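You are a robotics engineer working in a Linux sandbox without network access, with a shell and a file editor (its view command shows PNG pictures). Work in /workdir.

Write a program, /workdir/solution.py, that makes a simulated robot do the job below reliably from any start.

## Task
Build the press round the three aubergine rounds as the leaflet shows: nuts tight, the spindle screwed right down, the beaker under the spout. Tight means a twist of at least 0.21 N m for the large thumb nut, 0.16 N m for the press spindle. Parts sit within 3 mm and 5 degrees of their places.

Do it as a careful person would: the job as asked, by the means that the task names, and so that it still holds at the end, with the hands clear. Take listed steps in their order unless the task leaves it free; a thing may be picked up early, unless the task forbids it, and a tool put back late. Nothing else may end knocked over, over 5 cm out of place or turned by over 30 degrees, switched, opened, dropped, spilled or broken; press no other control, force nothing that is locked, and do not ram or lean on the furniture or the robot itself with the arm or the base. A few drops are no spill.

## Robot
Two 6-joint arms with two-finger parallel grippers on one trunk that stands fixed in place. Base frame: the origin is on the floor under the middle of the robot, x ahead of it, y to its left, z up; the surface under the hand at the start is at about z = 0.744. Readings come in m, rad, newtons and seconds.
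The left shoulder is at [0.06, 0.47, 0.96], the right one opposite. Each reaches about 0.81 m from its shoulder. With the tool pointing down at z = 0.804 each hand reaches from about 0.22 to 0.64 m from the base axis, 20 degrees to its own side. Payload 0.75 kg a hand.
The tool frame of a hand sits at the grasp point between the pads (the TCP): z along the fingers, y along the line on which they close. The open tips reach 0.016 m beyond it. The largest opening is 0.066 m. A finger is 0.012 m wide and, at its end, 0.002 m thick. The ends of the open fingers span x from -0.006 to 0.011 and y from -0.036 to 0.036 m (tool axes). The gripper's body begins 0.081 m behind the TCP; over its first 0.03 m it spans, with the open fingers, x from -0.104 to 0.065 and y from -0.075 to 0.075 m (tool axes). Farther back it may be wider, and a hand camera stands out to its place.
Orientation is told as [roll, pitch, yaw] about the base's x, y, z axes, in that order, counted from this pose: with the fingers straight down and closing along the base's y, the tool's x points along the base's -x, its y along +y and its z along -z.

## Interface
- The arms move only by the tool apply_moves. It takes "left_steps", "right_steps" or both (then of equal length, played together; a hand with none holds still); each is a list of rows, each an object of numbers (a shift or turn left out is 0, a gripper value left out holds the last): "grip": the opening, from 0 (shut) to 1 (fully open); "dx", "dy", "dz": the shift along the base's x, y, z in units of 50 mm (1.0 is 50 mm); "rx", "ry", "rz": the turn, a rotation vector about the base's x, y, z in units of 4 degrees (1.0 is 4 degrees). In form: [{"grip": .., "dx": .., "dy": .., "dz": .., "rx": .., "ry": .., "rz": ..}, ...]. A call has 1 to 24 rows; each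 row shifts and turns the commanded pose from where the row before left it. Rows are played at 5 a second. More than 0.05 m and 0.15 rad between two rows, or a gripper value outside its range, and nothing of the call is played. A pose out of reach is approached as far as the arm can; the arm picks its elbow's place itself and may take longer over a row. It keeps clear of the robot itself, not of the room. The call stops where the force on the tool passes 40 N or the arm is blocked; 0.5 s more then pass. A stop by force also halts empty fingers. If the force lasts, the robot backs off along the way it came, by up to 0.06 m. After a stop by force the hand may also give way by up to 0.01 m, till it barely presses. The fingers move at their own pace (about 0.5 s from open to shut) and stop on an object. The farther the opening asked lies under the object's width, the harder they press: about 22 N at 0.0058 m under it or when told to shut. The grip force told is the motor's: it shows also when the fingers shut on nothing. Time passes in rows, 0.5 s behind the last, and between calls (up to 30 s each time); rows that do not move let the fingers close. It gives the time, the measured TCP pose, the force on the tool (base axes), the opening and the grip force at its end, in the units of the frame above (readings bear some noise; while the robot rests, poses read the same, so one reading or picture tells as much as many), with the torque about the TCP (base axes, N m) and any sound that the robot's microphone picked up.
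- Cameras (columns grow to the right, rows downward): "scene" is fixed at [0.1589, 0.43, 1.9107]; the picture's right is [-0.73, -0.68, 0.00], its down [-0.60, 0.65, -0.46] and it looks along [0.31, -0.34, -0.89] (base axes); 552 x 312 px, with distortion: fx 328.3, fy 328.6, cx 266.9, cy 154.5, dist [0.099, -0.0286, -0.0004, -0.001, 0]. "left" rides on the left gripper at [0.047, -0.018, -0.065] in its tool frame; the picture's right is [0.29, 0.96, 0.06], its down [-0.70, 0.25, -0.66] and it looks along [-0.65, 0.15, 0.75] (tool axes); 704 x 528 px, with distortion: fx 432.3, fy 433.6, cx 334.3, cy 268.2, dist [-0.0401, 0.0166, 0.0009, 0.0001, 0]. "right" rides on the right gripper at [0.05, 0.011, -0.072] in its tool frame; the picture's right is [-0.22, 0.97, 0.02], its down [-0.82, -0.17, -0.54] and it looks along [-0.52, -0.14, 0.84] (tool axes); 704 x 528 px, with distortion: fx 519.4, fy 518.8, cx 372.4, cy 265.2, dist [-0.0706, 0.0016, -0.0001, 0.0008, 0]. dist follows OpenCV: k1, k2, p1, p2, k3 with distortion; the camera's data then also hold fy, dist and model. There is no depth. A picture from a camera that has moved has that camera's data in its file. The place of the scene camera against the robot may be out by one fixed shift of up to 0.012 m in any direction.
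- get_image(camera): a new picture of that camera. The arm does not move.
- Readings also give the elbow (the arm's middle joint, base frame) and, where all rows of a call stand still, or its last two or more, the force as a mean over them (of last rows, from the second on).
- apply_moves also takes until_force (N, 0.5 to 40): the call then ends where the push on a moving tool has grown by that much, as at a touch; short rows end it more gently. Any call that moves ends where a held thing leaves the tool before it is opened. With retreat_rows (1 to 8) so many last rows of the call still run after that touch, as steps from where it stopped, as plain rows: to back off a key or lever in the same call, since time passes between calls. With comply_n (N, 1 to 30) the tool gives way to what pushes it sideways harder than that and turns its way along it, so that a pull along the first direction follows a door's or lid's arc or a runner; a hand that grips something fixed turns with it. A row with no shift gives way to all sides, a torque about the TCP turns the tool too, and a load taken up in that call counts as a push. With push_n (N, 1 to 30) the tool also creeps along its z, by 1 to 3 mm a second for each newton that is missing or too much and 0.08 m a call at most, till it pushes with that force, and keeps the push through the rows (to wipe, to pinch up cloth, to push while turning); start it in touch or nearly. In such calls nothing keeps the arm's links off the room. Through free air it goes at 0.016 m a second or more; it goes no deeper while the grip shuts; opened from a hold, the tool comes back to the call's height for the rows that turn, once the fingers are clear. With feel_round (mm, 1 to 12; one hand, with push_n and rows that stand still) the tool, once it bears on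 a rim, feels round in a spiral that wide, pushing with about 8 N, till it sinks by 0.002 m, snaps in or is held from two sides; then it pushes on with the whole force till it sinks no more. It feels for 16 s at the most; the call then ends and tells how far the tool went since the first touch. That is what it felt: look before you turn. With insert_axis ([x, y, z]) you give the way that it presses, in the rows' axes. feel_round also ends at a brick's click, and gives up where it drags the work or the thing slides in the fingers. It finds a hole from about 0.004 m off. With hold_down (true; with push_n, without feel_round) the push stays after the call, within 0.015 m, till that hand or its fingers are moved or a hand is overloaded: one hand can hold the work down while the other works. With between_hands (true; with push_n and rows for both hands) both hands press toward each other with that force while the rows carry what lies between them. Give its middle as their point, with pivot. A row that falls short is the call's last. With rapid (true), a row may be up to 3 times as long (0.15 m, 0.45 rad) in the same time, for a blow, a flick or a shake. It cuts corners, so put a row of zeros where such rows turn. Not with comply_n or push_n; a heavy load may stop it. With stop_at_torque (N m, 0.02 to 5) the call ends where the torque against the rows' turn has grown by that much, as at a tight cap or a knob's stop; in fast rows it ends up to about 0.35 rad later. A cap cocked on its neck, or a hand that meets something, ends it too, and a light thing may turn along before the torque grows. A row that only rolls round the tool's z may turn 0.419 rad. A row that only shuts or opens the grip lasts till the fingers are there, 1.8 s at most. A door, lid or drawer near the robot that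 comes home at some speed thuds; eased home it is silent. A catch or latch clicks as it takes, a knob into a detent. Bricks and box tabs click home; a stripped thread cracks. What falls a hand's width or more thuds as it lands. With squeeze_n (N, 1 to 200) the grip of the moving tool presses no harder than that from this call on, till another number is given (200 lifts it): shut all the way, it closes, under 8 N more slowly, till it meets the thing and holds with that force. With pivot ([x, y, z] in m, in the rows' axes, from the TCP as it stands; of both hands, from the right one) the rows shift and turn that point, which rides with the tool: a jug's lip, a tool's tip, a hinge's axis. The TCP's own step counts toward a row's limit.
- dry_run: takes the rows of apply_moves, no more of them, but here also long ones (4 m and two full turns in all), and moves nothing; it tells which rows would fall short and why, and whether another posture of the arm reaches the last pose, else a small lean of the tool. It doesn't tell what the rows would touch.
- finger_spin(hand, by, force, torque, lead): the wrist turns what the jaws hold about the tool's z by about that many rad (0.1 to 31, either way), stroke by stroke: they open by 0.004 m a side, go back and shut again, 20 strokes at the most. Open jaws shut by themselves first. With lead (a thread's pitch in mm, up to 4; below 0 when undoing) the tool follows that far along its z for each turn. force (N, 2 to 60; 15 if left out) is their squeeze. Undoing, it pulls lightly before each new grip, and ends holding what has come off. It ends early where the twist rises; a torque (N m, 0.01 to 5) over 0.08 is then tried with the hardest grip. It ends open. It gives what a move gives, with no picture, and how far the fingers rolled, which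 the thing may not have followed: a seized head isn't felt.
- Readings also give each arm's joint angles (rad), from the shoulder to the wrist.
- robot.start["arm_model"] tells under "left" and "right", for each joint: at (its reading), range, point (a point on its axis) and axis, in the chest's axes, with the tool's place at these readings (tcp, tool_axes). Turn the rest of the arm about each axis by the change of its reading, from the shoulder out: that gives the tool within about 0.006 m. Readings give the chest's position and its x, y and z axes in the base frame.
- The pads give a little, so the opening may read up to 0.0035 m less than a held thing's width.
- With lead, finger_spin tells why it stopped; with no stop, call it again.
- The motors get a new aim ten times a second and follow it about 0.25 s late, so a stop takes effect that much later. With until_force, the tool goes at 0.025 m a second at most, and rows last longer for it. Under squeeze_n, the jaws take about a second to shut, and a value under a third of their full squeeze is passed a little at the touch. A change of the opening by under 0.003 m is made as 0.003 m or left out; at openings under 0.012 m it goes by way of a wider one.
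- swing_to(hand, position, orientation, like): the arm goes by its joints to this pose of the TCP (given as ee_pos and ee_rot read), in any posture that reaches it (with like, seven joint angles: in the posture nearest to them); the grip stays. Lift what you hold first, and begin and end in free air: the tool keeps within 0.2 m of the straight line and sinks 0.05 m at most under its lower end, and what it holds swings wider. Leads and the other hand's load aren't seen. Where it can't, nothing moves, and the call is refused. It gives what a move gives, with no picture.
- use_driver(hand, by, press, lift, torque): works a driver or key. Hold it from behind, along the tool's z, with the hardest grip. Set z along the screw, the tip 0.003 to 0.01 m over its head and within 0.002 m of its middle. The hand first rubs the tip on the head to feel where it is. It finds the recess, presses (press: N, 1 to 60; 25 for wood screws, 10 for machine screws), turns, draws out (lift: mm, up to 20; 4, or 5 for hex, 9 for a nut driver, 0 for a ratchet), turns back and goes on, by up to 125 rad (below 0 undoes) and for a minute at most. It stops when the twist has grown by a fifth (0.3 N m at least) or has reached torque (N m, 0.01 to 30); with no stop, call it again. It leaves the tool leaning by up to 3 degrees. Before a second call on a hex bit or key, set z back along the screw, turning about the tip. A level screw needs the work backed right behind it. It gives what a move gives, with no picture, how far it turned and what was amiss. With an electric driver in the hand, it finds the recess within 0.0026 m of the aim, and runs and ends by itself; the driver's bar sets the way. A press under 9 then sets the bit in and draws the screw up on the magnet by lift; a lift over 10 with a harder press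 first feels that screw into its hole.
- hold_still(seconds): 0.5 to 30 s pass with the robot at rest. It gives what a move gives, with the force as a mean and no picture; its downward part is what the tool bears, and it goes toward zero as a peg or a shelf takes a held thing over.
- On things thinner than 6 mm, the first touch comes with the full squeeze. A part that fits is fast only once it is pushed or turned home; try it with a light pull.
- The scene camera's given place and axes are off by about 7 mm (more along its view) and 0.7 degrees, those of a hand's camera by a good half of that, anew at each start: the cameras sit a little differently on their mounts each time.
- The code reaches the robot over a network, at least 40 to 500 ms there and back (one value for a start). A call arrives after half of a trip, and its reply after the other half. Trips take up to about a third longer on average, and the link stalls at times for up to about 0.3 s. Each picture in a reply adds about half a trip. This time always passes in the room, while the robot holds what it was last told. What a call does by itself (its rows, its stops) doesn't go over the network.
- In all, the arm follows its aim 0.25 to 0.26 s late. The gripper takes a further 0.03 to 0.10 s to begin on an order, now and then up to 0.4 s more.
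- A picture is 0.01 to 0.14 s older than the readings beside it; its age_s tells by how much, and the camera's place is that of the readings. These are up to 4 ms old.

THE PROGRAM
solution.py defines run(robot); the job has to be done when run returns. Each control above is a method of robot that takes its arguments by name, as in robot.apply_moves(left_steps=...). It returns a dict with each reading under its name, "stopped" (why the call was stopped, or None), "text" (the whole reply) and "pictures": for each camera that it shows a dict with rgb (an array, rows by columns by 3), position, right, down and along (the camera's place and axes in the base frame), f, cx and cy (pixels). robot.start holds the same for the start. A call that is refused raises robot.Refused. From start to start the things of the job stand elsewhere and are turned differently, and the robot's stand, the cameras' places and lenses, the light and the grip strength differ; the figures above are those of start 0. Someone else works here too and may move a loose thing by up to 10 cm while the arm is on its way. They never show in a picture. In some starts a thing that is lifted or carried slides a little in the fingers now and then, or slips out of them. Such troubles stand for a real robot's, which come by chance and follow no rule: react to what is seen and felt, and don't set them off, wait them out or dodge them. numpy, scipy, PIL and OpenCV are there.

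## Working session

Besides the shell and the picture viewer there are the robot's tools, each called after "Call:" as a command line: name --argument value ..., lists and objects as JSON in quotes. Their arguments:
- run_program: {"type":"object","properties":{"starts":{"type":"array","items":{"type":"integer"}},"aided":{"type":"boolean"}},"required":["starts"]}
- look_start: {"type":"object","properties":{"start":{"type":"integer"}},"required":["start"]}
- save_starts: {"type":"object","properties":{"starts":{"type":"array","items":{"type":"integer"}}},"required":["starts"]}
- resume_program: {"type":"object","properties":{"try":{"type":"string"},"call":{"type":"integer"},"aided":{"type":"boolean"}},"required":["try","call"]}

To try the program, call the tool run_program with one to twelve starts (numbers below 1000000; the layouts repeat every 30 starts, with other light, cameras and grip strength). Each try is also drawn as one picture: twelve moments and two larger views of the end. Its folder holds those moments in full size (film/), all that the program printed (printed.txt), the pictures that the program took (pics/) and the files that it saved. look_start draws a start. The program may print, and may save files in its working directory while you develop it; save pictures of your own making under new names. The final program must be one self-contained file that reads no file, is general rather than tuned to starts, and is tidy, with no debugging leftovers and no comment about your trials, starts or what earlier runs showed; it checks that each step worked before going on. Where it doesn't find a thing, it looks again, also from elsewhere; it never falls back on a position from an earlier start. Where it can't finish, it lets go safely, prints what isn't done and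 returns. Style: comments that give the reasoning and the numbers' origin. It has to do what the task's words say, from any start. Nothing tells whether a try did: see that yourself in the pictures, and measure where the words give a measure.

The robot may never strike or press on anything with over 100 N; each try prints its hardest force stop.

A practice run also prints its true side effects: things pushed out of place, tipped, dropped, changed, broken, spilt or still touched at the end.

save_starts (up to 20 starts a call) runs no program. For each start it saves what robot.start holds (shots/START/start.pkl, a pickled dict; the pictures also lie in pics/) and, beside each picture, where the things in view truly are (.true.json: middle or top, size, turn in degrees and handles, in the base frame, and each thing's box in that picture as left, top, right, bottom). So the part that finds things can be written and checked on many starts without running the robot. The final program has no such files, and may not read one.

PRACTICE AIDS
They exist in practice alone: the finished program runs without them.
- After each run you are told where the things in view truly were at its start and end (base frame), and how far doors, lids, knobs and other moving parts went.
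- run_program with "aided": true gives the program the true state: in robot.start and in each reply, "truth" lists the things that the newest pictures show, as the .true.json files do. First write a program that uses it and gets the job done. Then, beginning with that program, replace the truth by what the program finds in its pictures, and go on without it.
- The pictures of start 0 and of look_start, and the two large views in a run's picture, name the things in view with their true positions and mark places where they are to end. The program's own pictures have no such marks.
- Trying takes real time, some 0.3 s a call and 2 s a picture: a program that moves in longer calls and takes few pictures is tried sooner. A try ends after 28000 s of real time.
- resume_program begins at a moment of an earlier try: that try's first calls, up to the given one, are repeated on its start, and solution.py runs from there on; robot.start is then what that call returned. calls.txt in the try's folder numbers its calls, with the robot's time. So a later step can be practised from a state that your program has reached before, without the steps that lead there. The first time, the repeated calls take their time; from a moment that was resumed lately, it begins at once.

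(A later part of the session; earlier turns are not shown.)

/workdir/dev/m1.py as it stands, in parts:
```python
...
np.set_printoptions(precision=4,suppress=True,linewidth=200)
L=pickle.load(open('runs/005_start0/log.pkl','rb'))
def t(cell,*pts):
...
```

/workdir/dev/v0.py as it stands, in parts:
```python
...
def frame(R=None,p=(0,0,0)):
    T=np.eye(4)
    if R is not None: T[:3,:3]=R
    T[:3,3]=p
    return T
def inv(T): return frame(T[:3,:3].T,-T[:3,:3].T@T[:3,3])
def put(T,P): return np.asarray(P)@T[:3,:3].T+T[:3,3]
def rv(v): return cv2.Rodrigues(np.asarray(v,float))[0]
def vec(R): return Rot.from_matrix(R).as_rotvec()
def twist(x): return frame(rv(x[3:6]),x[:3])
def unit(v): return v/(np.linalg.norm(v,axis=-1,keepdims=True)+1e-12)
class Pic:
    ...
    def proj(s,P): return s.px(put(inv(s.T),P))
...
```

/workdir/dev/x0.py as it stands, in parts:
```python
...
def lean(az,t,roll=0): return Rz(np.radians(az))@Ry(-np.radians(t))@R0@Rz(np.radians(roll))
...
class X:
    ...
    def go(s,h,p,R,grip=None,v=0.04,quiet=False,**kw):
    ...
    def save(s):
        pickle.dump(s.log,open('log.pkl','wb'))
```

View /workdir/tmp/a.png

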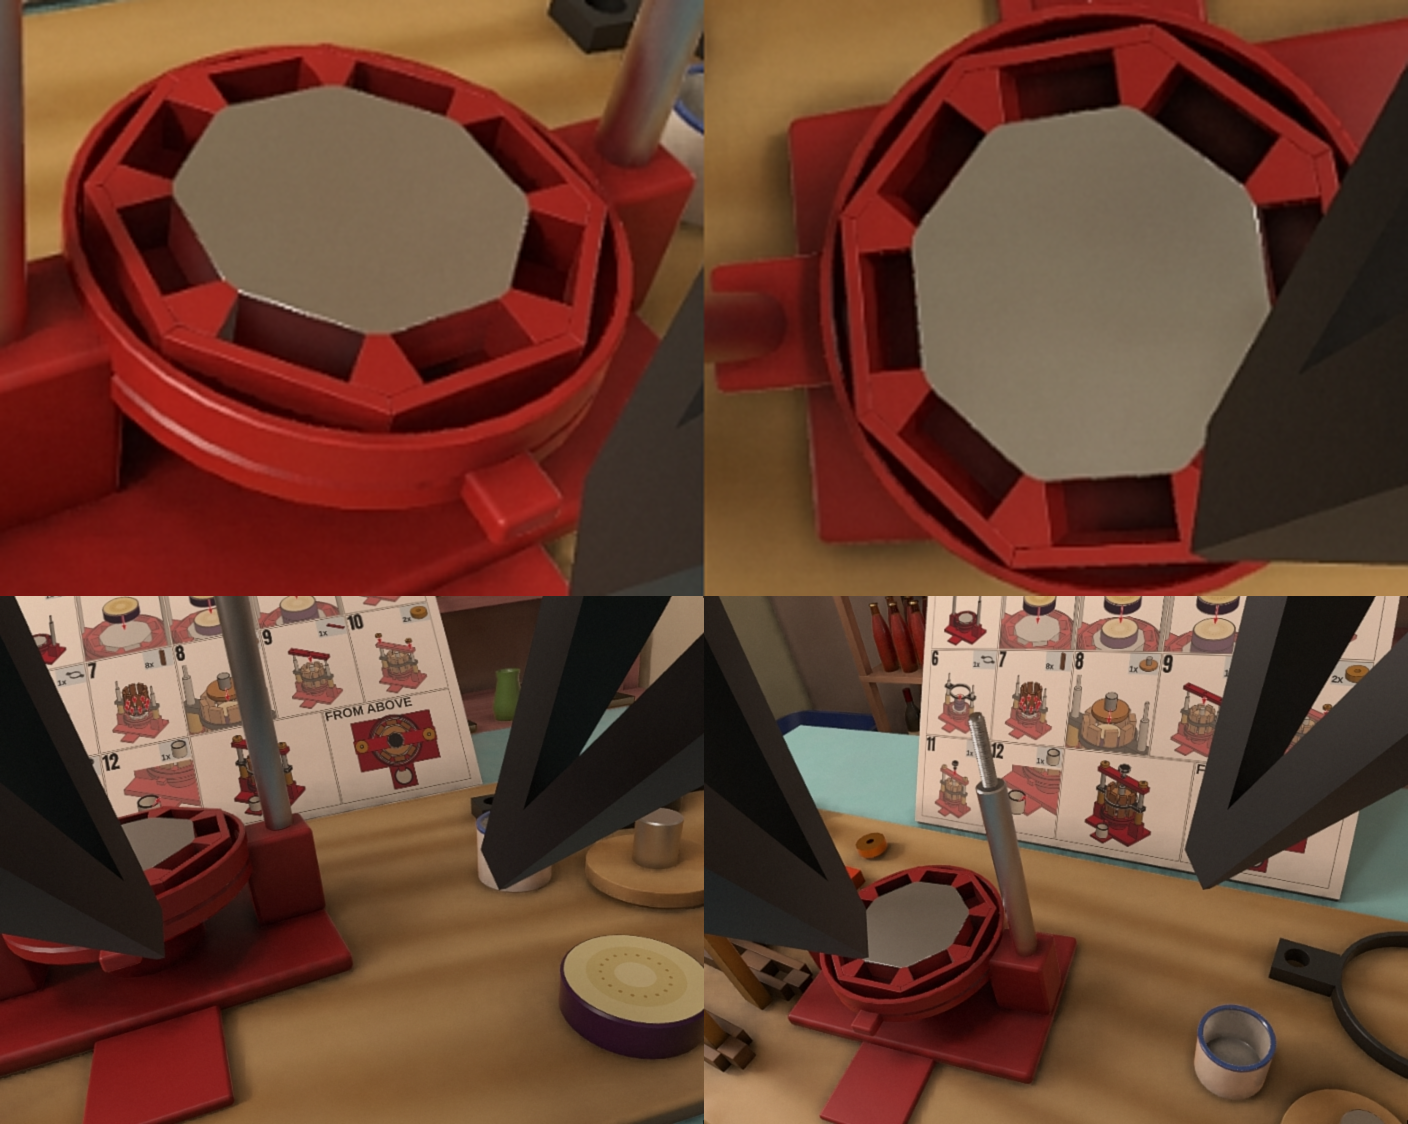

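```bash
cd /workdir && cat >> dev/v0.py <<'EOF'
UP=np.array([0,0,1.])
COUNTS=None
def count(L,step=0.003):
    n=max(1,int(round(L/step)))
    if COUNTS is not None:
        if COUNTS['i']>=len(COUNTS['l']): COUNTS['l'].append(n)
        n=COUNTS['l'][COUNTS['i']]; COUNTS['i']+=1
    return n
class Shape:
    def __init__(s): s.E=[]; s.solids=[]; s.tag=[]
    def add(s,P,T,A,B,bev,rad,w):
        n=len(P); f=lambda v:np.broadcast_to(v,(n,3))
        s.E.append(np.c_[P,f(T),f(A),f(B),np.full(n,bev),np.full(n,rad),np.full(n,w)])
    def line(s,a,b,A,B,bev=0,w=1,rad=0):
        a=np.array(a,float);b=np.array(b,float);n=count(np.linalg.norm(b-a))
        s.add(a+np.outer((np.arange(n)+.5)/n,b-a),unit(b-a),A,B,bev,rad,w)
    def circle(s,r,z,at=(0,0),face=1,side=1,bev=0,w=1):
        n=max(16,count(2*np.pi*r)); a=np.arange(n)*2*np.pi/n; o=np.c_[np.cos(a),np.sin(a),0*a]
        s.add(o*r+[at[0],at[1],z],np.cross(UP,o),UP*face,o*side if side else UP*face,bev,0,w)
    def solid(s,poly,z0,z1):
        poly=np.array(poly,float); e=unit(np.roll(poly,-1,0)-poly); N=np.c_[e[:,1],-e[:,0],0*e[:,0]]
        s.solids.append((np.r_[N,[UP,-UP]],np.r_[(N[:,:2]*poly).sum(1),z1,-z0])); return N
    def prism(s,poly,z0,z1,bev=0,top=1,foot=1,sides=1):
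        N=s.solid(poly,z0,z1)
        for i in range(len(poly)):
            a,b=poly[i],poly[(i+1)%len(poly)]
            if top: s.line([*a,z1],[*b,z1],UP,N[i],bev,top)
            if foot: s.line([*a,z0],[*b,z0],-UP,N[i],bev,foot)
            if sides: s.line([*a,z0],[*a,z1],N[i-1],N[i],bev,sides)
    def box(s,x0,x1,y0,y1,z0,z1,**k): s.prism([(x0,y0),(x1,y0),(x1,y1),(x0,y1)],z0,z1,**k)
    def cyl(s,r,z0,z1,at=(0,0),bev=0,top=1,foot=1,sides=1):
        s.solid(ngon(20,r*np.cos(np.pi/20))+at,z0,z1)
        if top: s.circle(r,z1,at,1,1,bev,top)
        if foot: s.circle(r,z0,at,-1,1,bev,foot)
        if sides:
            for g in(1,-1): s.line([*at,z0],[*at,z1],UP,UP,0,sides,g*r)
    def done(s):
        s.E=np.vstack(s.E); return s
    def edges(s,eye):
        E=s.E; P,T,A,B=E[:,0:3],E[:,3:6],E[:,6:9],E[:,9:12]; bev,rad=E[:,12:13],E[:,13:14]
        V=eye-P; fa=(V*A).sum(1)>0; fb=(V*B).sum(1)>0
        Vp=V-T*(V*T).sum(1,keepdims=True); D=np.linalg.norm(Vp,axis=1,keepdims=True); S=np.cross(T,Vp)/D
        mid=unit(A+B); out=np.where((fa&fb)[:,None],mid,S*np.sign((S*mid).sum(1,keepdims=True)))
        k=np.clip(rad/D,-.99,.99)
        P=P+bev*(out-(A+B)/(1+(A*B).sum(1,keepdims=True)))+rad*(S*np.sqrt(1-k*k)+Vp/D*k)
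        rd=rad[:,0]!=0
        return P,T,fa|fb|rd,(fa!=fb)|rd
    def hides(s,P,eye,grow):
        hid=np.zeros(len(P),bool)
        for N,d in s.solids:
            a=P@N.T-d-grow; b=eye@N.T-d-grow
            t=a/(a-b+1e-12)
            hid|=(np.where(a>0,np.where(b>0,2,t),0).max(1)<np.where((a<=0)&(b>0),t,1).min(1))
        return hid
def ngon(n,ap,a0=0):
    a=(np.arange(n)-.5)*2*np.pi/n+a0
    return np.c_[np.cos(a),np.sin(a)]*ap/np.cos(np.pi/n)
def search(pic,u,n,K):
    if not hasattr(pic,'fl'): pic.fl=cv2.GaussianBlur(pic.rgb.astype(np.float32),(0,0),0.6)
    o=np.arange(-K-2,K+3); t=np.c_[-n[:,1],n[:,0]]
    g=u[:,None]+n[:,None]*o[None,:,None]
    pr=sum(cv2.remap(pic.fl,(g+t[:,None]*a).astype(np.float32),None,cv2.INTER_LINEAR,borderMode=cv2.BORDER_REPLICATE) for a in(-1.5,0,1.5))/3
    d=pr[:,2:]-pr[:,:-2]; st=np.linalg.norm(d,axis=2)
    if getattr(pic,'mask',None) is not None:
        st*=cv2.remap(pic.mask,g[:,1:-1].astype(np.float32),None,cv2.INTER_NEAREST)==0
    a,b,c=st[:,:-2],st[:,1:-1],st[:,2:]
    peak=(b>a)&(b>=c)&(a>0)&(c>0); off=o[2:-2]+np.clip(.5*(a-c)/(a-2*b+c-1e-9),-.5,.5)
    sc=peak*(b>5)*b/(b+15)*np.exp(-.5*(off/(K*.7))**2)
    j=sc.argmax(1); i=np.arange(len(u))
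    return off[i,j],(sc[i,j]>0)*b[i,j]/(b[i,j]+10)
def sample(pic,sh,T,s,K):
    eye=put(inv(T),pic.T[:3,3])/s
    P,D,ok,sil=sh.edges(eye); ok&=~sh.hides(P+unit(eye-P)*(sh.E[:,12:13]*2),eye,-0.0012)
    u=pic.proj(put(T,P*s)); t=unit(pic.proj(put(T,(P+D*1e-4)*s))-u); n=np.c_[t[:,1],-t[:,0]]
    H,W=pic.rgb.shape[:2]
    ok&=(u[:,0]>3)&(u[:,0]<W-4)&(u[:,1]>3)&(u[:,1]<H-4)
    idx=np.flatnonzero(ok)
    if getattr(pic,'mask',None) is not None: idx=idx[pic.mask[u[idx,1].astype(int),u[idx,0].astype(int)]==0]
    u=u[idx];n=n[idx]
    if not len(idx): return idx,u,n,np.zeros(0),np.zeros(0)
    off,w=search(pic,u,n,K)
    return idx,u,n,off,w*sh.E[idx,14]*np.where(sil[idx]|(sh.E[idx,12]==0),1,0.2)
def draw(pic,items,z=2,pad=30):
    im=cv2.resize(pic.rgb[...,::-1],None,fx=z,fy=z,interpolation=cv2.INTER_CUBIC); us=[]
    for sh,T,s in items:
        idx,u,n,off,w=sample(pic,sh,T,s,3); us.append(u)
        for p,o,ww in zip(u,off,w): cv2.circle(im,tuple(np.round(((p+.5)*z-.5)*8).astype(int)),6,(0,255,0) if ww>0 and abs(o)<1 else (255,100,0),-1,cv2.LINE_AA,3)
    u=np.vstack(us)
    if pad and len(u):
        a=np.maximum(u.min(0)-pad,0).astype(int)*z; b=(u.max(0)+pad).astype(int)*z; im=im[a[1]:b[1],a[0]:b[0]]
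    return im[::-1,::-1].copy()
def mosaic(ims,cols,w,h,name='tmp/a.png'):
    o=np.zeros(((len(ims)+cols-1)//cols*h,cols*w,3),np.uint8)
    for k,i in enumerate(ims):
        z=min(w/i.shape[1],h/i.shape[0]); i=cv2.resize(i,(int(i.shape[1]*z),int(i.shape[0]*z)),interpolation=cv2.INTER_AREA)
        o[k//cols*h:k//cols*h+i.shape[0],k%cols*w:k%cols*w+i.shape[1]]=i
    cv2.imwrite(name,o)
def devfit(build,par,views,s,Ks,free=True,sig=0.003,fixed=(),posesig=(0.02,0.1)):
    """views: list of [pic,T]; each view's object pose is free; shape parameters are shared"""
    global COUNTS
    names=[k for k in par if k not in fixed] if free else []; p0=dict(par)
    for K in Ks:
        COUNTS={'i':0,'l':[]}; sh=build(par); alt=[]
        for k in names:
            COUNTS['i']=0; alt.append(build({**par,k:par[k]+1e-5}))
        COUNTS=None
        m=len(names); H=np.zeros((m+6*len(views),)*2); g=np.zeros(len(H)); rms=[]
        for i,(pic,T) in enumerate(views):
            idx,u,n,off,w=sample(pic,sh,T,s,K); eye=put(inv(T),pic.T[:3,3])/s; P=sh.edges(eye)[0][idx]*s
            J=np.zeros((len(idx),len(H)))
            for j,a in enumerate(alt): J[:,j]=((pic.proj(put(T,a.edges(eye)[0][idx]*s))-u)*n).sum(1)/1e-5
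            for j in range(6): J[:,m+6*i+j]=((pic.proj(put(T@twist(np.eye(6)[j]*1e-5),P))-u)*n).sum(1)/1e-5
            w=w/(1+(off/(K*.25))**2)**2/max(1,K/3)**2
            H+=J.T@(J*w[:,None]); g+=J.T@(w*off); rms.append(np.mean((w>0)&(abs(off)<1)))
        H+=np.diag(np.r_[[1/sig**2]*m,([posesig[0]**-2]*3+[posesig[1]**-2]*3)*len(views)]); g[:m]+=np.array([p0[k]-par[k] for k in names])/sig**2
        x=np.linalg.solve(H,g)
        for j,k in enumerate(names): par[k]+=x[j]
        for i,v in enumerate(views): v[1]=v[1]@twist(x[m+6*i:m+6*i+6])
    sd=np.sqrt(np.diag(np.linalg.inv(H)))
    if free: print(', '.join(f'{k}={par[k]*1000:.1f}({sd[j]*1000:.1f})' for j,k in enumerate(names)))
    print(np.round(rms,2))
def fingermask(pics):
    m=np.max([p.rgb.max(2) for p in pics],0)<125
    return cv2.dilate(cv2.morphologyEx(m.astype(np.uint8),cv2.MORPH_OPEN,np.ones((5,5))),np.ones((7,7)))
EOF
cat > dev/m2.py <<'EOF'
import sys,pickle; sys.path.insert(0,'dev')
from v0 import *
np.set_printoptions(precision=4,suppress=True,linewidth=200)
def base(p):
    from types import SimpleNamespace as NS
    p=NS(**p); s=Shape()
    s.box(-p.fx,p.fx,-p.fy,p.fy,0,p.fz,bev=p.fb)
    s.box(-p.px,-p.fx+.004,-p.py,p.py,0,p.pz,bev=.001)
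    s.cyl(p.cr,p.fz,p.t0,top=0,foot=.3,sides=.3)
    s.cyl(p.tr,p.t0,p.t1,bev=.001)
    s.prism(ngon(8,p.oa),p.t1,p.oz,foot=0,sides=0)
    s.box(-p.sx,-p.tr+.002,-p.sy,p.sy,p.s0,p.s1,bev=.0015)
    for k in range(8):
        R=rv([0,0,k*np.pi/4])
        s.line(R@[p.ia,-.013,p.oz],R@[p.ia,.013,p.oz],UP,UP)
        s.line(R@[p.sa,-.013,p.oz],R@[p.sa,.013,p.oz],UP,UP)
        for g in(1,-1): s.line(R@[p.ia+.001,g*p.sw,p.oz],R@[p.sa-.001,g*p.sw,p.oz],UP,UP)
    for g in(1,-1):
        s.box(-p.bx,p.bx,*sorted([g*p.b0,g*p.b1]),p.fz,p.bz,bev=.002,foot=.2)
        s.cyl(p.pr,p.bz,p.z2,(0,g*p.y),bev=.001)
        s.cyl(p.sr,p.z2,p.z1,(0,g*p.y),bev=.001,foot=0)
    return s.done()
par=dict(fx=.06,fy=.1,fz=.01,fb=.002,px=.119,py=.028,pz=.004,cr=.025,t0=.046,t1=.066,tr=.066,oa=.058,oz=.07,sx=.08,sy=.008,s0=.046,s1=.053,ia=.04,sa=.054,sw=.014,bx=.016,b0=.068,b1=.1,bz=.065,pr=.0075,y=.085,z2=.19,z1=.229,sr=.004)
if __name__=='__main__':
  L=pickle.load(open('runs/005_start0/log.pkl','rb'))
  P=[Pic(l['pic']) for l in L]
  for h in('left','right'):
    m=fingermask([p for p,l in zip(P,L) if l['cam']==h])
    for p,l in zip(P,L):
        if l['cam']==h: p.mask=m
  B=frame(rv([0,0,.045]),[.5547,.031,.756]); views=[]
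  def shift(pic,T):
    sh=base(par); idx,u,n,off,w=sample(pic,sh,T,.94,3)
    r=pic.rgb.astype(np.float32); red=cv2.GaussianBlur(np.clip((r[...,0]+10)/(r[...,1]+10)-1.7,0,.5),(0,0),2.5)
    gx=cv2.Sobel(red,-1,1,0); gy=cv2.Sobel(red,-1,0,1); best=(0,)
    for dx in range(-60,61,3):
      for dy in range(-60,61,3):
        v=np.clip(u+[dx,dy],0,[703,527]).astype(int); sc=abs(gx[v[:,1],v[:,0]]*n[:,0]+gy[v[:,1],v[:,0]]*n[:,1]).sum()
        best=max(best,(sc,dx,dy))
    d=np.linalg.norm(put(T,[0,0,.06])-pic.T[:3,3])*.9
    return frame(None,pic.T[:3,:3]@np.r_[np.array(best[1:])/pic.f*d,0])@T
  for k in[4,5,6,7,8,9,10,11,19,20,21]:
    T=B if k<12 else frame(rv([0,0,.1]),[.55,.085,.756])
    views.append([P[k],shift(P[k],shift(P[k],T))])
  devfit(base,par,views,.94,[20]*4+[12]*4+[8]*4,free=False)
  devfit(base,par,views,.94,[8]*6+[5]*8+[3]*8,fixed=['y'])
  mosaic([draw(p,[(base(par),T,.94)]) for p,T in views],4,450,480)
  pickle.dump((par,[T for p,T in views]),open('tmp/base.pkl','wb'))
  for p,T in views: print(T[:3,3],np.degrees(vec(T[:3,:3])))
EOF
time python3 dev/m2.py
```

```text
[0.52 0.56 0.5  0.26 0.53 0.58 0.47 0.58 0.25 0.21 0.37]
fx=62.1(0.1), fy=100.5(0.1), fz=10.2(0.3), fb=8.8(0.4), px=118.8(0.1), py=29.7(0.1), pz=1.6(0.3), cr=25.0(0.4), t0=45.5(0.2), t1=66.0(0.2), tr=66.0(0.1), oa=56.7(0.0), oz=69.9(0.2), sx=77.9(0.2), sy=7.8(0.1), s0=46.3(0.2), s1=53.9(0.2), ia=39.4(0.0), sa=52.7(0.0), sw=13.6(0.0), bx=15.4(0.1), b0=65.3(0.2), b1=99.7(0.1), bz=63.9(0.2), pr=7.9(0.0), z2=186.3(0.2), z1=224.3(0.2), sr=3.6(0.0)
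[0.75 0.79 0.76 0.38 0.8  0.81 0.84 0.88 0.33 0.28 0.38]
[0.5514 0.0388 0.7551] [ 0.6332 -1.0204  2.7241]
[0.5534 0.0338 0.7561] [ 0.5028 -0.7391  2.762 ]
[0.5527 0.0308 0.7552] [ 0.8403 -0.5985  2.504 ]
[0.5421 0.0328 0.7517] [0.6263 2.6405 5.748 ]
[0.5543 0.0332 0.7546] [ 1.3018 -0.3891  2.7758]
[0.5608 0.0421 0.757 ] [ 0.6688 -0.9641  2.9011]
[0.5687 0.0392 0.7601] [ 1.0319 -1.614   3.1761]
[0.5688 0.0411 0.7599] [ 1.3362 -1.6371  3.2689]
[0.5663 0.0716 0.7576] [-2.9157 -0.8379 10.0063]
[0.5509 0.0786 0.7517] [-3.6553  1.2331  7.465 ]
[0.567  0.0971 0.764 ] [-3.1398 -1.7339  5.6679]
real	0m11.888s
user	0m20.096s
sys	0m0.204s
```

View /workdir/tmp/a.png

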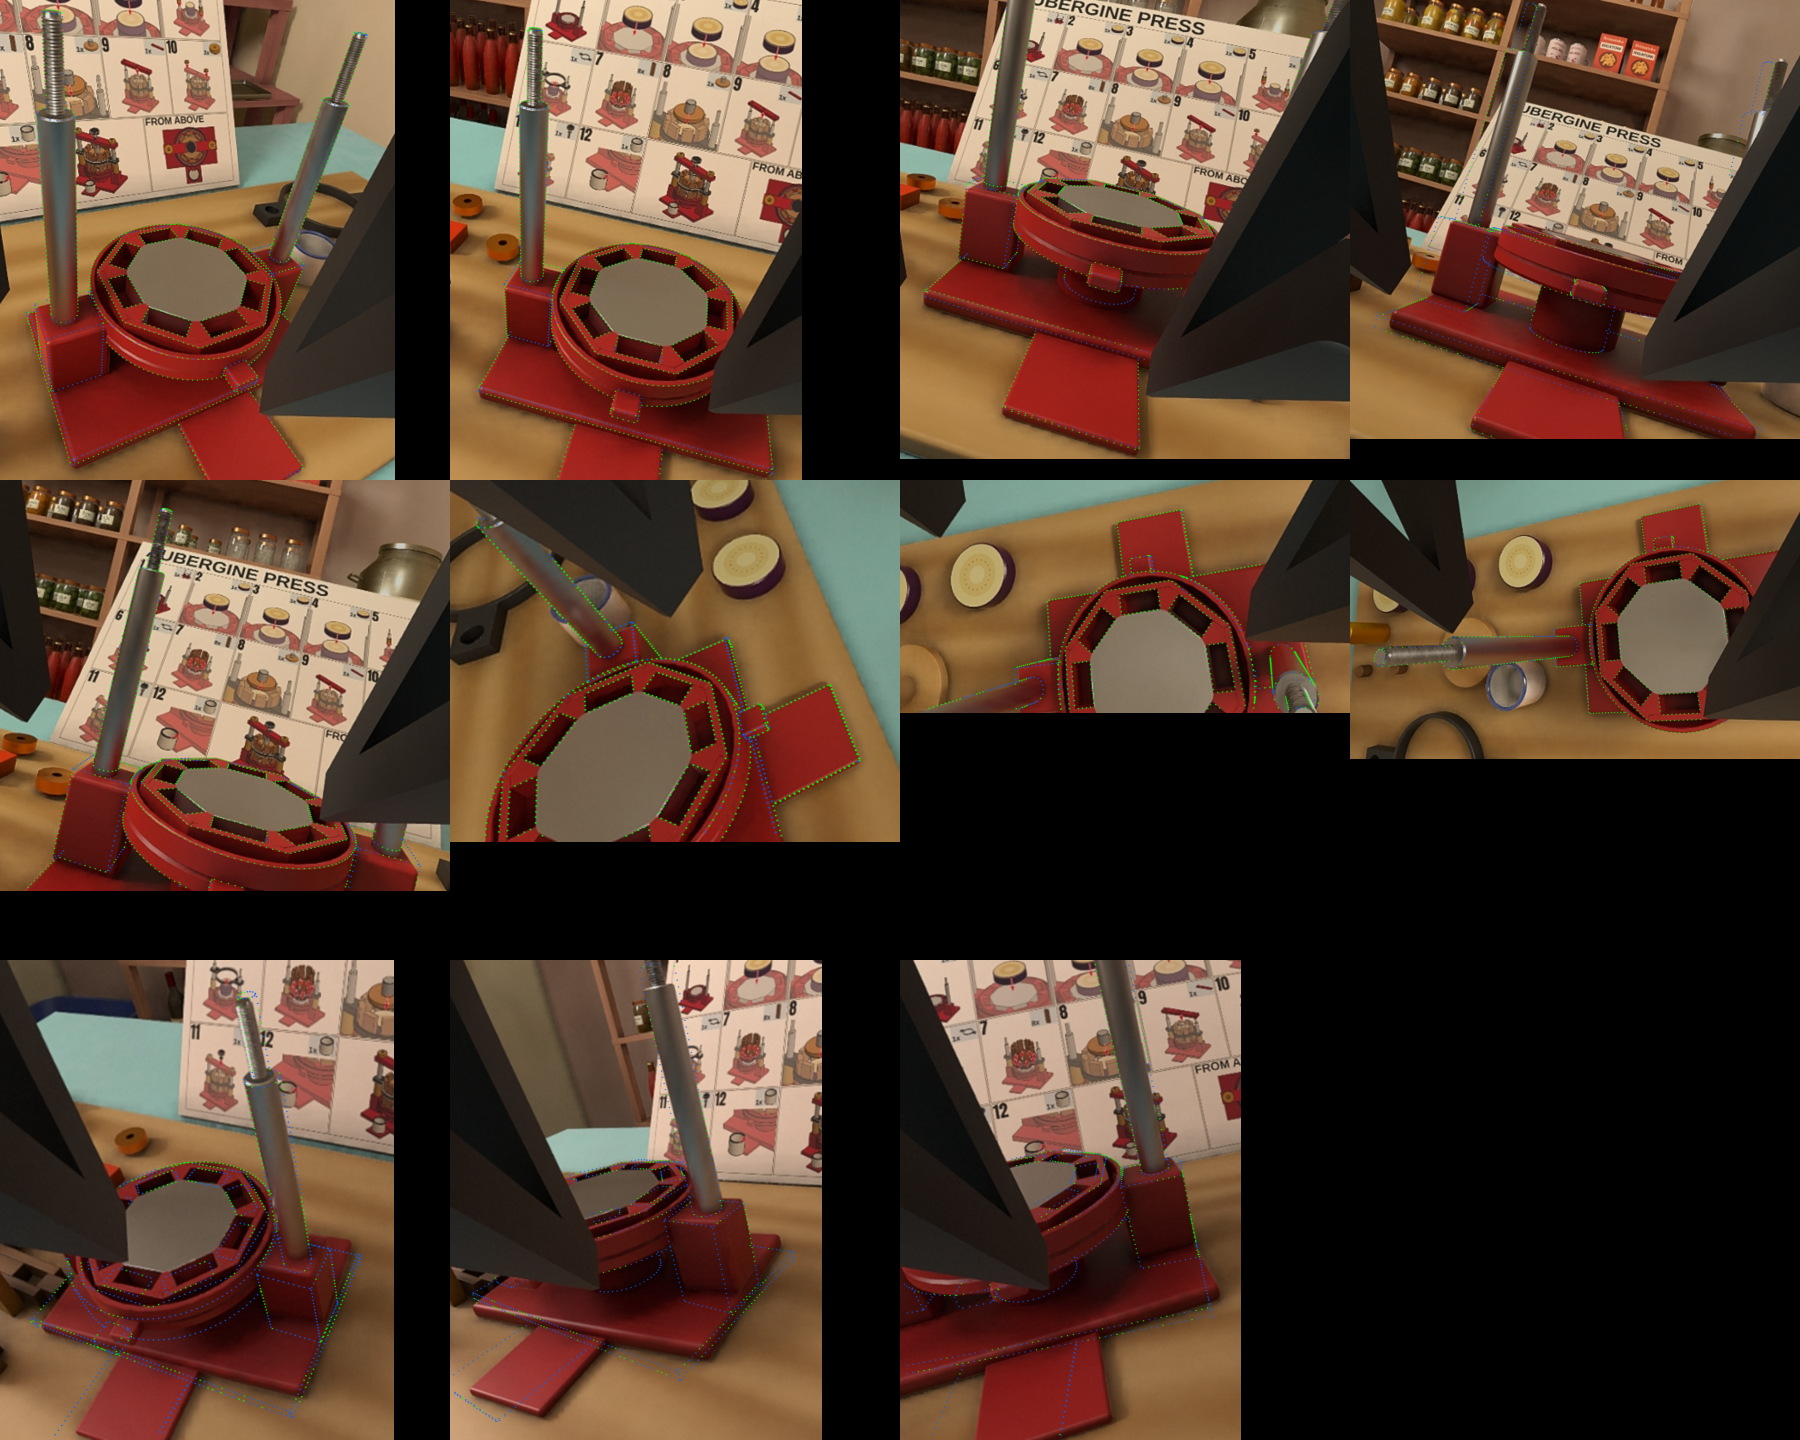

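```bash
cd /workdir && cat > dev/e2.py <<'EOF'
def findbase(pic):
    xs=np.arange(0.35,0.75,0.003); ys=np.arange(-0.25,0.3,0.003); G=np.stack(np.meshgrid(xs,ys,[0.815],indexing='ij'),-1)[:,:,0]
    r=cv2.remap(pic.rgb,pic.proj(G).astype(np.float32),None,cv2.INTER_LINEAR).astype(np.float32)
    red=((r[...,0]+5)/(r[...,1]+5)>1.9).astype(np.float32)
    d=np.hypot(*np.mgrid[-22:23,-22:23])*0.003
    k=((d>0.045)&(d<0.062))*1.; k/=k.sum(); k2=(d<0.032)*1.; k-=k2/k2.sum()
    sc=cv2.filter2D(red,-1,k); i,j=np.unravel_index(sc.argmax(),sc.shape)
    return xs[i],ys[j]
def run(robot):
    x=X(robot)
    def v(h,p,az,t,roll=0,**k):
        if x.go(h,p,lean(az,t,roll),**k): x.pic(h)
    for h,g in(('left',1),('right',-1)):
        x.go(h,np.r_[x.cmd[h][0][:2],1.1],lean(0,0)); x.go(h,[0.25,0.68*g,1.1],lean(0,0))
    bx,by=findbase(Pic(x.pic('scene')['pictures']['scene'])); print('base',bx,by)
    for h,g in(('left',1),('right',-1)):
        v(h,[0.38,by+0.42*g,1.1],0,0)
        v(h,[0.38,by+0.25*g,1.1],0,0)
        v(h,[0.50,by+0.25*g,1.05],0,0)
        v(h,[0.50,by+0.45*g,1.03],0,0,grip=0.5)
        v(h,[0.55,by+0.50*g,1.03],-70*g,0,grip=0.0)
        v(h,[0.33,by+0.12*g,1.1],-20*g,0,grip=1.0)
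        a=np.degrees(np.arctan2(by-0.47*g,bx-0.06))
        def at(az,d,z): return [bx-d*np.cos(np.radians(az)),by-d*np.sin(np.radians(az)),z]
        v(h,at(a,0.17,0.97),a,15)
        v(h,at(0,0.17,0.97),0,15)
        v(h,at(0,0.2,0.88),0,40)
        v(h,at(a*.5,0.2,0.92),a*.5,30)
        v(h,at(a,0.17,0.97),a,15)
        v(h,at(-70*g,0.2,0.99),-70*g,20)
        v(h,at(a,0.14,1.06),a,10)
        v(h,at(a,0.12,1.08),a,20,70*g)
        v(h,at(a,0.02,1.08),a,45,160*g)
        v(h,at(0,0.0,1.08),a+20*g,52,175*g)
        v(h,at(a,0.02,1.08),a,45,160*g)
        x.go(h,at(a,0.14,1.1),lean(a,20,70*g))
        v(h,at(a,0.14,1.06),a,10)
        x.go(h,[0.25,0.68*g,1.1],lean(0,0))
    x.save()
EOF
cat dev/x0.py dev/v0.py dev/e2.py > solution.py
```

```text
(no output)
```

Call:
run_program --starts '[2,3,9]'

```text
start 2: the program ran to its end; ended at 94 s after 66 calls; force stops 0; side effects: none; picture: runs/006_start2/film.png
truly, at the start (base frame, m): aubergine round middle [0.47, -0.13, 0.751], turned -98.0 degrees; aubergine round middle [0.494, -0.204, 0.751], turned -85.0 degrees; aubergine round middle [0.501, -0.293, 0.751], turned -85.0 degrees; post sleeve middle [0.661, -0.341, 0.767], turned -102.0 degrees; post sleeve middle [0.56, -0.355, 0.767], turned -15.0 degrees; press hoop middle [0.701, -0.196, 0.749], turned 88.0 degrees; press stave middle [0.457, 0.239, 0.792], turned -86.0 degrees; press stave middle [0.452, 0.299, 0.792], turned 95.0 degrees; press stave middle [0.473, 0.348, 0.792], turned 82.0 degrees; press stave middle [0.443, 0.419, 0.792], turned -85.0 degrees; press stave middle [0.525, 0.245, 0.792], turned 95.0 degrees; press stave middle [0.493, 0.311, 0.792], turned -100.0 degrees; press stave middle [0.515,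 0.364, 0.792], turned 95.0 degrees; press stave middle [0.511, 0.424, 0.792], turned 95.0 degrees; pressing plate middle [0.584, -0.204, 0.762], turned -66.0 degrees; press crossbar middle [0.586, 0.335, 0.75], turned 108.0 degrees
truly, at the end (base frame, m): aubergine round middle [0.47, -0.13, 0.751], turned -98.0 degrees; aubergine round middle [0.494, -0.204, 0.751], turned -85.0 degrees; aubergine round middle [0.501, -0.293, 0.751], turned -85.0 degrees; post sleeve middle [0.661, -0.341, 0.767], turned -102.0 degrees; post sleeve middle [0.56, -0.355, 0.767], turned -15.0 degrees; press hoop middle [0.701, -0.196, 0.749], turned 88.0 degrees; press stave middle [0.457, 0.239, 0.792], turned -86.0 degrees; press stave middle [0.452, 0.299, 0.792], turned 95.0 degrees; press stave middle [0.473, 0.348, 0.792], turned 82.0 degrees; press stave middle [0.443, 0.419, 0.792], turned -85.0 degrees; press stave middle [0.525, 0.245, 0.792], turned 95.0 degrees; press stave middle [0.493, 0.311, 0.792], turned -100.0 degrees; press stave middle [0.515, 0.364, 0.792], turned 95.0 degrees; press stave middle [0.511, 0.424, 0.792], turned 95.0 degrees; pressing plate middle [0.584, -0.204, 0.762], turned -66.0 degrees; press crossbar middle [0.586, 0.335, 0.75], turned 108.0 degrees
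0.077 -0.081  0.012  0.058 -0.012] None 55.3 [15.7, -12.5, 6.3]
left [0.4641 0.1362 1.06  ] err [2.  0.1 0.7] [-0.6  0.6 -0.3] dq [-0.008  0.013 -0.023  0.016  0.012 -0.012] None 58.4 [-12.3, 10.8, -6.6]
left [0.25 0.68 1.1 ] err [ 2.4 -3.3  3. ] [-1.5 -0.5 -0.2] dq [-0.003  0.009 -0.018  0.024  0.024 -0.005] None 62.5 [-5.1, -6.9, -9.1]
right [ 0.38  -0.373  1.1  ] err [-3.  -3.1  5.7] [ 1.  -0.1 -0.2] dq [-0.016 -0.013 -0.006  0.016  0.012 -0.011] None 65.1 [-10.9, -3.3, -9.0]
right [ 0.38  -0.203  1.1  ] err [-1.5 -2.7  4.2] [ 0.6 -0.1 -0.1] dq [-0.006 -0.011  0.001  0.007  0.002 -0.002] None 67.2 [-11.5, -9.9, -11.2]
right [ 0.5   -0.203  1.05 ] err [-1.9 -1.9  3.1] [ 0.3 -0.  -0.3] dq [-0.002 -0.013  0.012  0.005 -0.002  0.003] None 69.0 [-20.4, -13.5, -12.4]
right [ 0.5   -0.403  1.03 ] err [ 2.1  2.  -6.4] [ 0.5  1.5 -0.3] dq [-0.001  0.029 -0.023  0.012  0.018  0.004] None 71.3 [19.3, 2.9, 5.5]
right [ 0.55  -0.453  1.03 ] err [-1.5  0.4  2.6] [ 1.1  1.7 -0.3] dq [-0.007  0.023 -0.045  0.019  0.052  0.   ] None 74.8 [-20.8, 0.3, -8.3]
right [ 0.33  -0.073  1.1  ] err [1.8 1.8 6.2] [0.5 0.5 0.2] dq [-0.007  0.033 -0.077  0.014  0.042 -0.004] None 78.3 [-13.1, -19.7, -14.8]
right [ 0.4524 -0.0738  0.97  ] err [-0.7  0.9  6.3] [ 0.9  0.8 -0. ] dq [-0.005  0.    -0.019  0.021  0.019 -0.007] None 80.5 [3.1, 3.6, 5.7]
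unreachable right [0.402 0.047 0.97 ] None
right [0.372 0.047 0.88 ] err [-1.  -4.3  0.5] [0.1 0.1 0.8] dq [-0.003 -0.025  0.044 -0.003 -0.028  0.001] None 83.4 [-6.3, -20.8, 0.2]
right [ 0.3874 -0.03    0.92  ] err [  0.4  -0.9 -12.2] [-0.9  0.7  0.3] dq [-0.004  0.023  0.     0.006 -0.006 -0.011] None 85.3 [8.5, 15.6, -1.8]
right [ 0.4524 -0.0738  0.97  ] err [-2.8 -1.7  0.9] [0.5 0.8 0.1] dq [-0.005 -0.009  0.013  0.019  0.    -0.009] None 87.4 [-13.4, -13.8, -4.7]
right [ 0.5036 -0.1409  0.99  ] err [-0.7 -1.2 -9.7] [-0.5  2.6  0.2] dq [-0.009  0.033 -0.026  0.018  0.039 -0.007] None 89.5 [-8.3, -5.3, -6.6]
unreachable right [ 0.47348724 -0.0524748   1.06      ] None
unreachable right [ 0.48756049 -0.03826411  1.08      ] None
unreachable right [0.55792675 0.03278931 1.08      ] None
unreachable right [0.572 0.047 1.08 ] None
unreachable right [0.55792675 0.03278931 1.08      ] None
unreachable right [ 0.47348724 -0.0524748   1.1       ] None
unreachable right [ 0.47348724 -0.0524748   1.06      ] None
right [ 0.25 -0.68  1.1 ] err [2.4 1.7 5.3] [ 1.7 -0.5  0.1] dq [-0.008  0.016 -0.033  0.026  0.036 -0.008] None 93.7 [-7.0, 6.9, -9.5]

start 3: the program ran to its end; ended at 77 s after 62 calls; force stops 0; side effects: none; picture: runs/006_start3/film.png
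truly, at the start (base frame, m): aubergine round middle [0.445, -0.079, 0.75], turned -20.0 degrees; aubergine round middle [0.475, -0.165, 0.75], turned -86.0 degrees; aubergine round middle [0.481, -0.249, 0.75], turned -86.0 degrees; post sleeve middle [0.522, -0.29, 0.765], turned 12.0 degrees; post sleeve middle [0.574, -0.366, 0.742], turned -1.0 degrees; press hoop middle [0.698, -0.244, 0.748], turned 83.0 degrees; press stave middle [0.445, 0.252, 0.788], turned 94.0 degrees; press stave middle [0.441, 0.308, 0.788], turned 94.0 degrees; press stave middle [0.417, 0.342, 0.788], turned 99.0 degrees; press stave middle [0.433, 0.42, 0.788], turned -86.0 degrees; press stave middle [0.484, 0.257, 0.788], turned 88.0 degrees; press stave middle [0.504, 0.313, 0.788], turned 96.0 degrees; press stave middle [0.5, 0.369, 0.788], turned 94.0 degrees; press stave middle [0.497, 0.425, 0.788], turned 94.0 degrees; pressing plate middle [0.58, -0.158, 0.76], turned 32.0 degrees; press crossbar middle [0.587, 0.352, 0.749], turned 68.0 degrees
truly, at the end (base frame, m): aubergine round middle [0.445, -0.079, 0.75], turned -20.0 degrees; aubergine round middle [0.475, -0.165, 0.75], turned -86.0 degrees; aubergine round middle [0.481, -0.249, 0.75], turned -86.0 degrees; post sleeve middle [0.522, -0.29, 0.765], turned 12.0 degrees; post sleeve middle [0.574, -0.366, 0.742], turned -1.0 degrees; press hoop middle [0.698, -0.244, 0.748], turned 83.0 degrees; press stave middle [0.445, 0.252, 0.788], turned 94.0 degrees; press stave middle [0.441, 0.308, 0.788], turned 94.0 degrees; press stave middle [0.417, 0.342, 0.788], turned 99.0 degrees; press stave middle [0.433, 0.42, 0.788], turned -86.0 degrees; press stave middle [0.484, 0.257, 0.788], turned 88.0 degrees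; press stave middle [0.504, 0.313, 0.788], turned 96.0 degrees; press stave middle [0.5, 0.369, 0.788], turned 94.0 degrees; press stave middle [0.497, 0.425, 0.788], turned 94.0 degrees; pressing plate middle [0.58, -0.158, 0.76], turned 32.0 degrees; press crossbar middle [0.587, 0.352, 0.749], turned 68.0 degrees
3.3, -11.9, 2.2]
left [0.4257 0.1639 1.1   ] err [  4.   -3.2 -12.4] [ 1.2  2.5 -0.6] dq [-0.008  0.049 -0.036  0.017  0.035 -0.017] None 47.2 [8.3, -8.6, 2.1]
left [0.4257 0.1639 1.06  ] err [-0.2  1.9  2.5] [-0.5  0.2 -0.4] dq [-0.008 -0.004 -0.     0.012  0.002 -0.016] None 50.2 [-4.8, 4.1, -0.3]
left [0.25 0.68 1.1 ] err [-0.7 -4.9  3.8] [-1.2 -0.4 -0. ] dq [-0.003 -0.002 -0.009  0.019  0.024 -0.003] None 53.6 [-4.9, -6.2, -7.9]
right [ 0.38  -0.346  1.1  ] err [-0.4 -0.8  4.4] [ 0.9  0.1 -0.1] dq [-0.012 -0.003 -0.01   0.016  0.01  -0.009] None 56.0 [-11.0, -3.9, -8.8]
right [ 0.38  -0.176  1.1  ] err [-2.  -4.5  2.4] [0.6 0.  0. ] dq [-0.008 -0.021  0.022  0.009 -0.009 -0.006] None 57.7 [-12.2, -11.6, -11.0]
unreachable right [ 0.5   -0.176  1.05 ] [5.89050821e-01 7.80619337e-01 3.82724114e-01 5.55111512e-17
 1.97824920e+00 5.89050821e-01]
right [ 0.5   -0.376  1.03 ] err [-5.7 -0.3  3.5] [ 0.6  0.6 -0. ] dq [-0.002 -0.013  0.009  0.012  0.014 -0.002] None 59.9 [-16.3, -2.6, -5.4]
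right [ 0.55  -0.426  1.03 ] err [-1.  -0.5  1.5] [ 0.8  2.  -0.1] dq [-0.008  0.029 -0.052  0.017  0.057 -0.004] None 63.1 [-8.5, -0.1, -1.6]
unreachable right [ 0.33  -0.046  1.1  ] None
right [ 0.4215 -0.0543  0.97  ] err [-3.1 -5.9 -1.1] [0.1 1.5 0.4] dq [-0.012 -0.011  0.022  0.026  0.007 -0.023] None 65.8 [-12.5, -13.0, -3.8]
unreachable right [0.363 0.074 0.97 ] None
right [0.333 0.074 0.88 ] err [-1.6 -3.1 -2.7] [-0.2  0.1  0.9] dq [-0.    -0.017  0.043 -0.003 -0.026  0.004] None 68.3 [-5.1, -22.6, -0.6]
right [ 0.351  -0.0089  0.92  ] err [ -3.5  -1.5 -14.4] [-1.1  0.6  0.3] dq [ 0.005  0.021  0.012 -0.004 -0.009  0.005] None 70.0 [7.2, 15.5, -1.0]
right [ 0.4215 -0.0543  0.97  ] err [-3.9 -0.9  0. ] [0.6 0.8 0.1] dq [-0.002 -0.009  0.017  0.019 -0.004 -0.007] None 71.6 [-12.4, -14.3, -4.3]
right [ 0.4646 -0.1139  0.99  ] err [ -2.1   1.4 -15.1] [-0.6  2.5  0.1] dq [-0.002  0.035 -0.011  0.018  0.019 -0.004] None 73.1 [11.7, 8.8, -1.1]
unreachable right [ 0.44113979 -0.03164895  1.06      ] None
unreachable right [ 0.45426268 -0.01655625  1.08      ] None
unreachable right [0.51987711 0.05890729 1.08      ] None
unreachable right [0.533 0.074 1.08 ] None
unreachable right [0.51987711 0.05890729 1.08      ] None
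unreachable right [ 0.44113979 -0.03164895  1.1       ] None
unreachable right [ 0.44113979 -0.03164895  1.06      ] None
right [ 0.25 -0.68  1.1 ] err [3.1 3.7 3.9] [ 1.8 -0.5  0.3] dq [-0.003  0.012 -0.025  0.026  0.031 -0.005] None 77.0 [-6.2, 7.9, -9.0]

start 9: the program ran to its end; ended at 87 s after 66 calls; force stops 0; side effects: none; picture: runs/006_start9/film.png
truly, at the start (base frame, m): aubergine round middle [0.497, -0.119, 0.759], turned 82.0 degrees; aubergine round middle [0.478, -0.222, 0.759], turned -89.0 degrees; aubergine round middle [0.479, -0.306, 0.759], turned -89.0 degrees; post sleeve middle [0.607, -0.398, 0.763], turned 93.0 degrees; post sleeve middle [0.688, -0.377, 0.774], turned -105.0 degrees; press hoop middle [0.678, -0.251, 0.757], turned -66.0 degrees; press stave middle [0.473, 0.191, 0.797], turned 94.0 degrees; press stave middle [0.448, 0.237, 0.797], turned 94.0 degrees; press stave middle [0.496, 0.293, 0.797], turned 75.0 degrees; press stave middle [0.471, 0.359, 0.797], turned -89.0 degrees; press stave middle [0.512, 0.205, 0.797], turned 83.0 degrees; press stave middle [0.536, 0.248, 0.797], turned 91.0 degrees; press stave middle [0.535, 0.303, 0.797], turned 91.0 degrees; press stave middle [0.535, 0.359, 0.797], turned 91.0 degrees; pressing plate middle [0.56, -0.229, 0.769], turned 28.0 degrees; press crossbar middle [0.615, 0.465, 0.752], turned -9.0 degrees
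truly, at the end (base frame, m): aubergine round middle [0.497, -0.119, 0.759], turned 82.0 degrees; aubergine round middle [0.478, -0.222, 0.759], turned -89.0 degrees; aubergine round middle [0.479, -0.306, 0.759], turned -89.0 degrees; post sleeve middle [0.607, -0.398, 0.763], turned 93.0 degrees; post sleeve middle [0.688, -0.377, 0.774], turned -105.0 degrees; press hoop middle [0.678, -0.251, 0.757], turned -66.0 degrees; press stave middle [0.473, 0.191, 0.797], turned 94.0 degrees; press stave middle [0.448, 0.237, 0.797], turned 94.0 degrees; press stave middle [0.496, 0.293, 0.797], turned 75.0 degrees; press stave middle [0.471, 0.359, 0.797], turned -89.0 degrees; press stave middle [0.512, 0.205, 0.797], turned 83.0 degrees; press stave middle [0.536, 0.248, 0.797], turned 91.0 degrees; press stave middle [0.535, 0.303, 0.797], turned 91.0 degrees; press stave middle [0.535, 0.359, 0.797], turned 91.0 degrees; pressing plate middle [0.56, -0.229, 0.769], turned 28.0 degrees; press crossbar middle [0.615, 0.465, 0.752], turned -9.0 degrees
.5  1.6] [-0.7  0.7 -0.6] dq [-0.009  0.004 -0.012  0.021  0.01  -0.016] None 54.6 [-19.0, 15.6, -11.3]
left [0.25 0.68 1.1 ] err [ 0.4 -2.7  4.9] [-1.4 -0.7 -0.3] dq [-0.01   0.005 -0.02   0.024  0.027 -0.011] None 58.7 [-5.8, -7.2, -7.9]
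right [ 0.38  -0.391  1.1  ] err [-3.3 -4.   4.9] [ 0.9  0.5 -0.1] dq [-0.02  -0.007 -0.008  0.017  0.021 -0.017] None 60.9 [-9.9, -2.4, -6.5]
right [ 0.38  -0.221  1.1  ] err [-0.6 -3.4  3.6] [ 0.9  0.1 -0. ] dq [-0.012 -0.011  0.004  0.014  0.001 -0.01 ] None 62.8 [-11.1, -8.6, -9.8]
right [ 0.5   -0.221  1.05 ] err [-2.4 -1.5  1.2] [ 0.7  0.3 -0.1] dq [-0.005 -0.014  0.024  0.014 -0.01  -0.002] None 64.5 [-18.5, -9.9, -10.2]
right [ 0.5   -0.421  1.03 ] err [ 1.9  0.7 -9.5] [ 0.7  2.1 -0. ] dq [-0.006  0.037 -0.022  0.017  0.022 -0.006] None 66.6 [19.0, 2.1, 5.0]
right [ 0.55  -0.471  1.03 ] err [-1.4  0.9  2.5] [ 0.9  1.5 -0.3] dq [-0.005  0.021 -0.043  0.014  0.048  0.002] None 69.9 [-19.5, 0.7, -7.3]
right [ 0.33  -0.091  1.1  ] err [ 0.8 -1.8  1.4] [0.6 0.3 0.1] dq [-0.01  -0.007  0.007  0.012 -0.006 -0.008] None 73.2 [-12.1, -15.3, -10.8]
right [ 0.4503 -0.0897  0.97  ] err [-2.2 -1.6  6. ] [0.6 0.9 0. ] dq [-0.007 -0.011 -0.003  0.021  0.016 -0.01 ] None 75.1 [2.6, 2.0, 5.6]
unreachable right [0.402 0.029 0.97 ] None
right [0.372 0.029 0.88 ] err [-1.4 -4.6  0.2] [-0.   0.2  0.8] dq [-0.003 -0.022  0.041 -0.002 -0.025 -0.002] None 77.8 [-6.5, -17.2, 1.2]
right [ 0.3867 -0.0463  0.92  ] err [ -1.2  -1.8 -14.7] [-1.1  0.7  0.2] dq [-0.     0.024  0.007  0.    -0.008 -0.003] None 79.5 [7.5, 13.6, -2.2]
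right [ 0.4503 -0.0897  0.97  ] err [-2.5 -2.   0.6] [ 0.6  0.9 -0.1] dq [-0.007 -0.007  0.011  0.021  0.001 -0.009] None 81.3 [-12.2, -12.8, -3.5]
right [ 0.5036 -0.1589  0.99  ] err [ -1.7  -1.  -10.9] [-0.3  2.3  0.1] dq [-0.006  0.025 -0.007  0.015  0.022 -0.005] None 83.2 [-7.3, -3.8, -6.1]
unreachable right [ 0.47174041 -0.06871394  1.06      ] None
unreachable right [ 0.48606321 -0.05475481  1.08      ] None
unreachable right [0.5576772  0.01504087 1.08      ] None
unreachable right [0.572 0.029 1.08 ] None
unreachable right [0.5576772  0.01504087 1.08      ] None
unreachable right [ 0.47174041 -0.06871394  1.1       ] [ 7.72540316e-01  7.08188457e-01  3.81165299e-01 -2.22044605e-16
  1.70317305e+00 -1.22173048e+00]
unreachable right [ 0.47174041 -0.06871394  1.06      ] None
right [ 0.25 -0.68  1.1 ] err [1.1 1.5 3.9] [ 1.7 -0.6  0.1] dq [-0.013  0.012 -0.023  0.026  0.029 -0.011] None 87.1 [-6.2, 6.2, -7.8]
```

```bash
cd /workdir; ls runs; df -h . | tail -1; du -sh runs/*
```

```text
002_start0
004_start0
005_start0
006_start2
006_start3
006_start9
/dev/vda        252G  1.7G   80G   3% /
1.1M	runs/002_start0
20M	runs/004_start0
44M	runs/005_start0
50M	runs/006_start2
49M	runs/006_start3
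51M	runs/006_start9
```

Call:
save_starts --starts '[30,33,39,60,1003]'

```text
shots/30: start.pkl, pics/000_scene.true.json, pics/000_right.true.json, pics/000_left.true.json
shots/33: start.pkl, pics/000_scene.true.json, pics/000_right.true.json, pics/000_left.true.json
shots/39: start.pkl, pics/000_scene.true.json, pics/000_right.true.json, pics/000_left.true.json
shots/60: start.pkl, pics/000_scene.true.json, pics/000_right.true.json, pics/000_left.true.json
shots/1003: start.pkl, pics/000_scene.true.json, pics/000_right.true.json, pics/000_left.true.json
```

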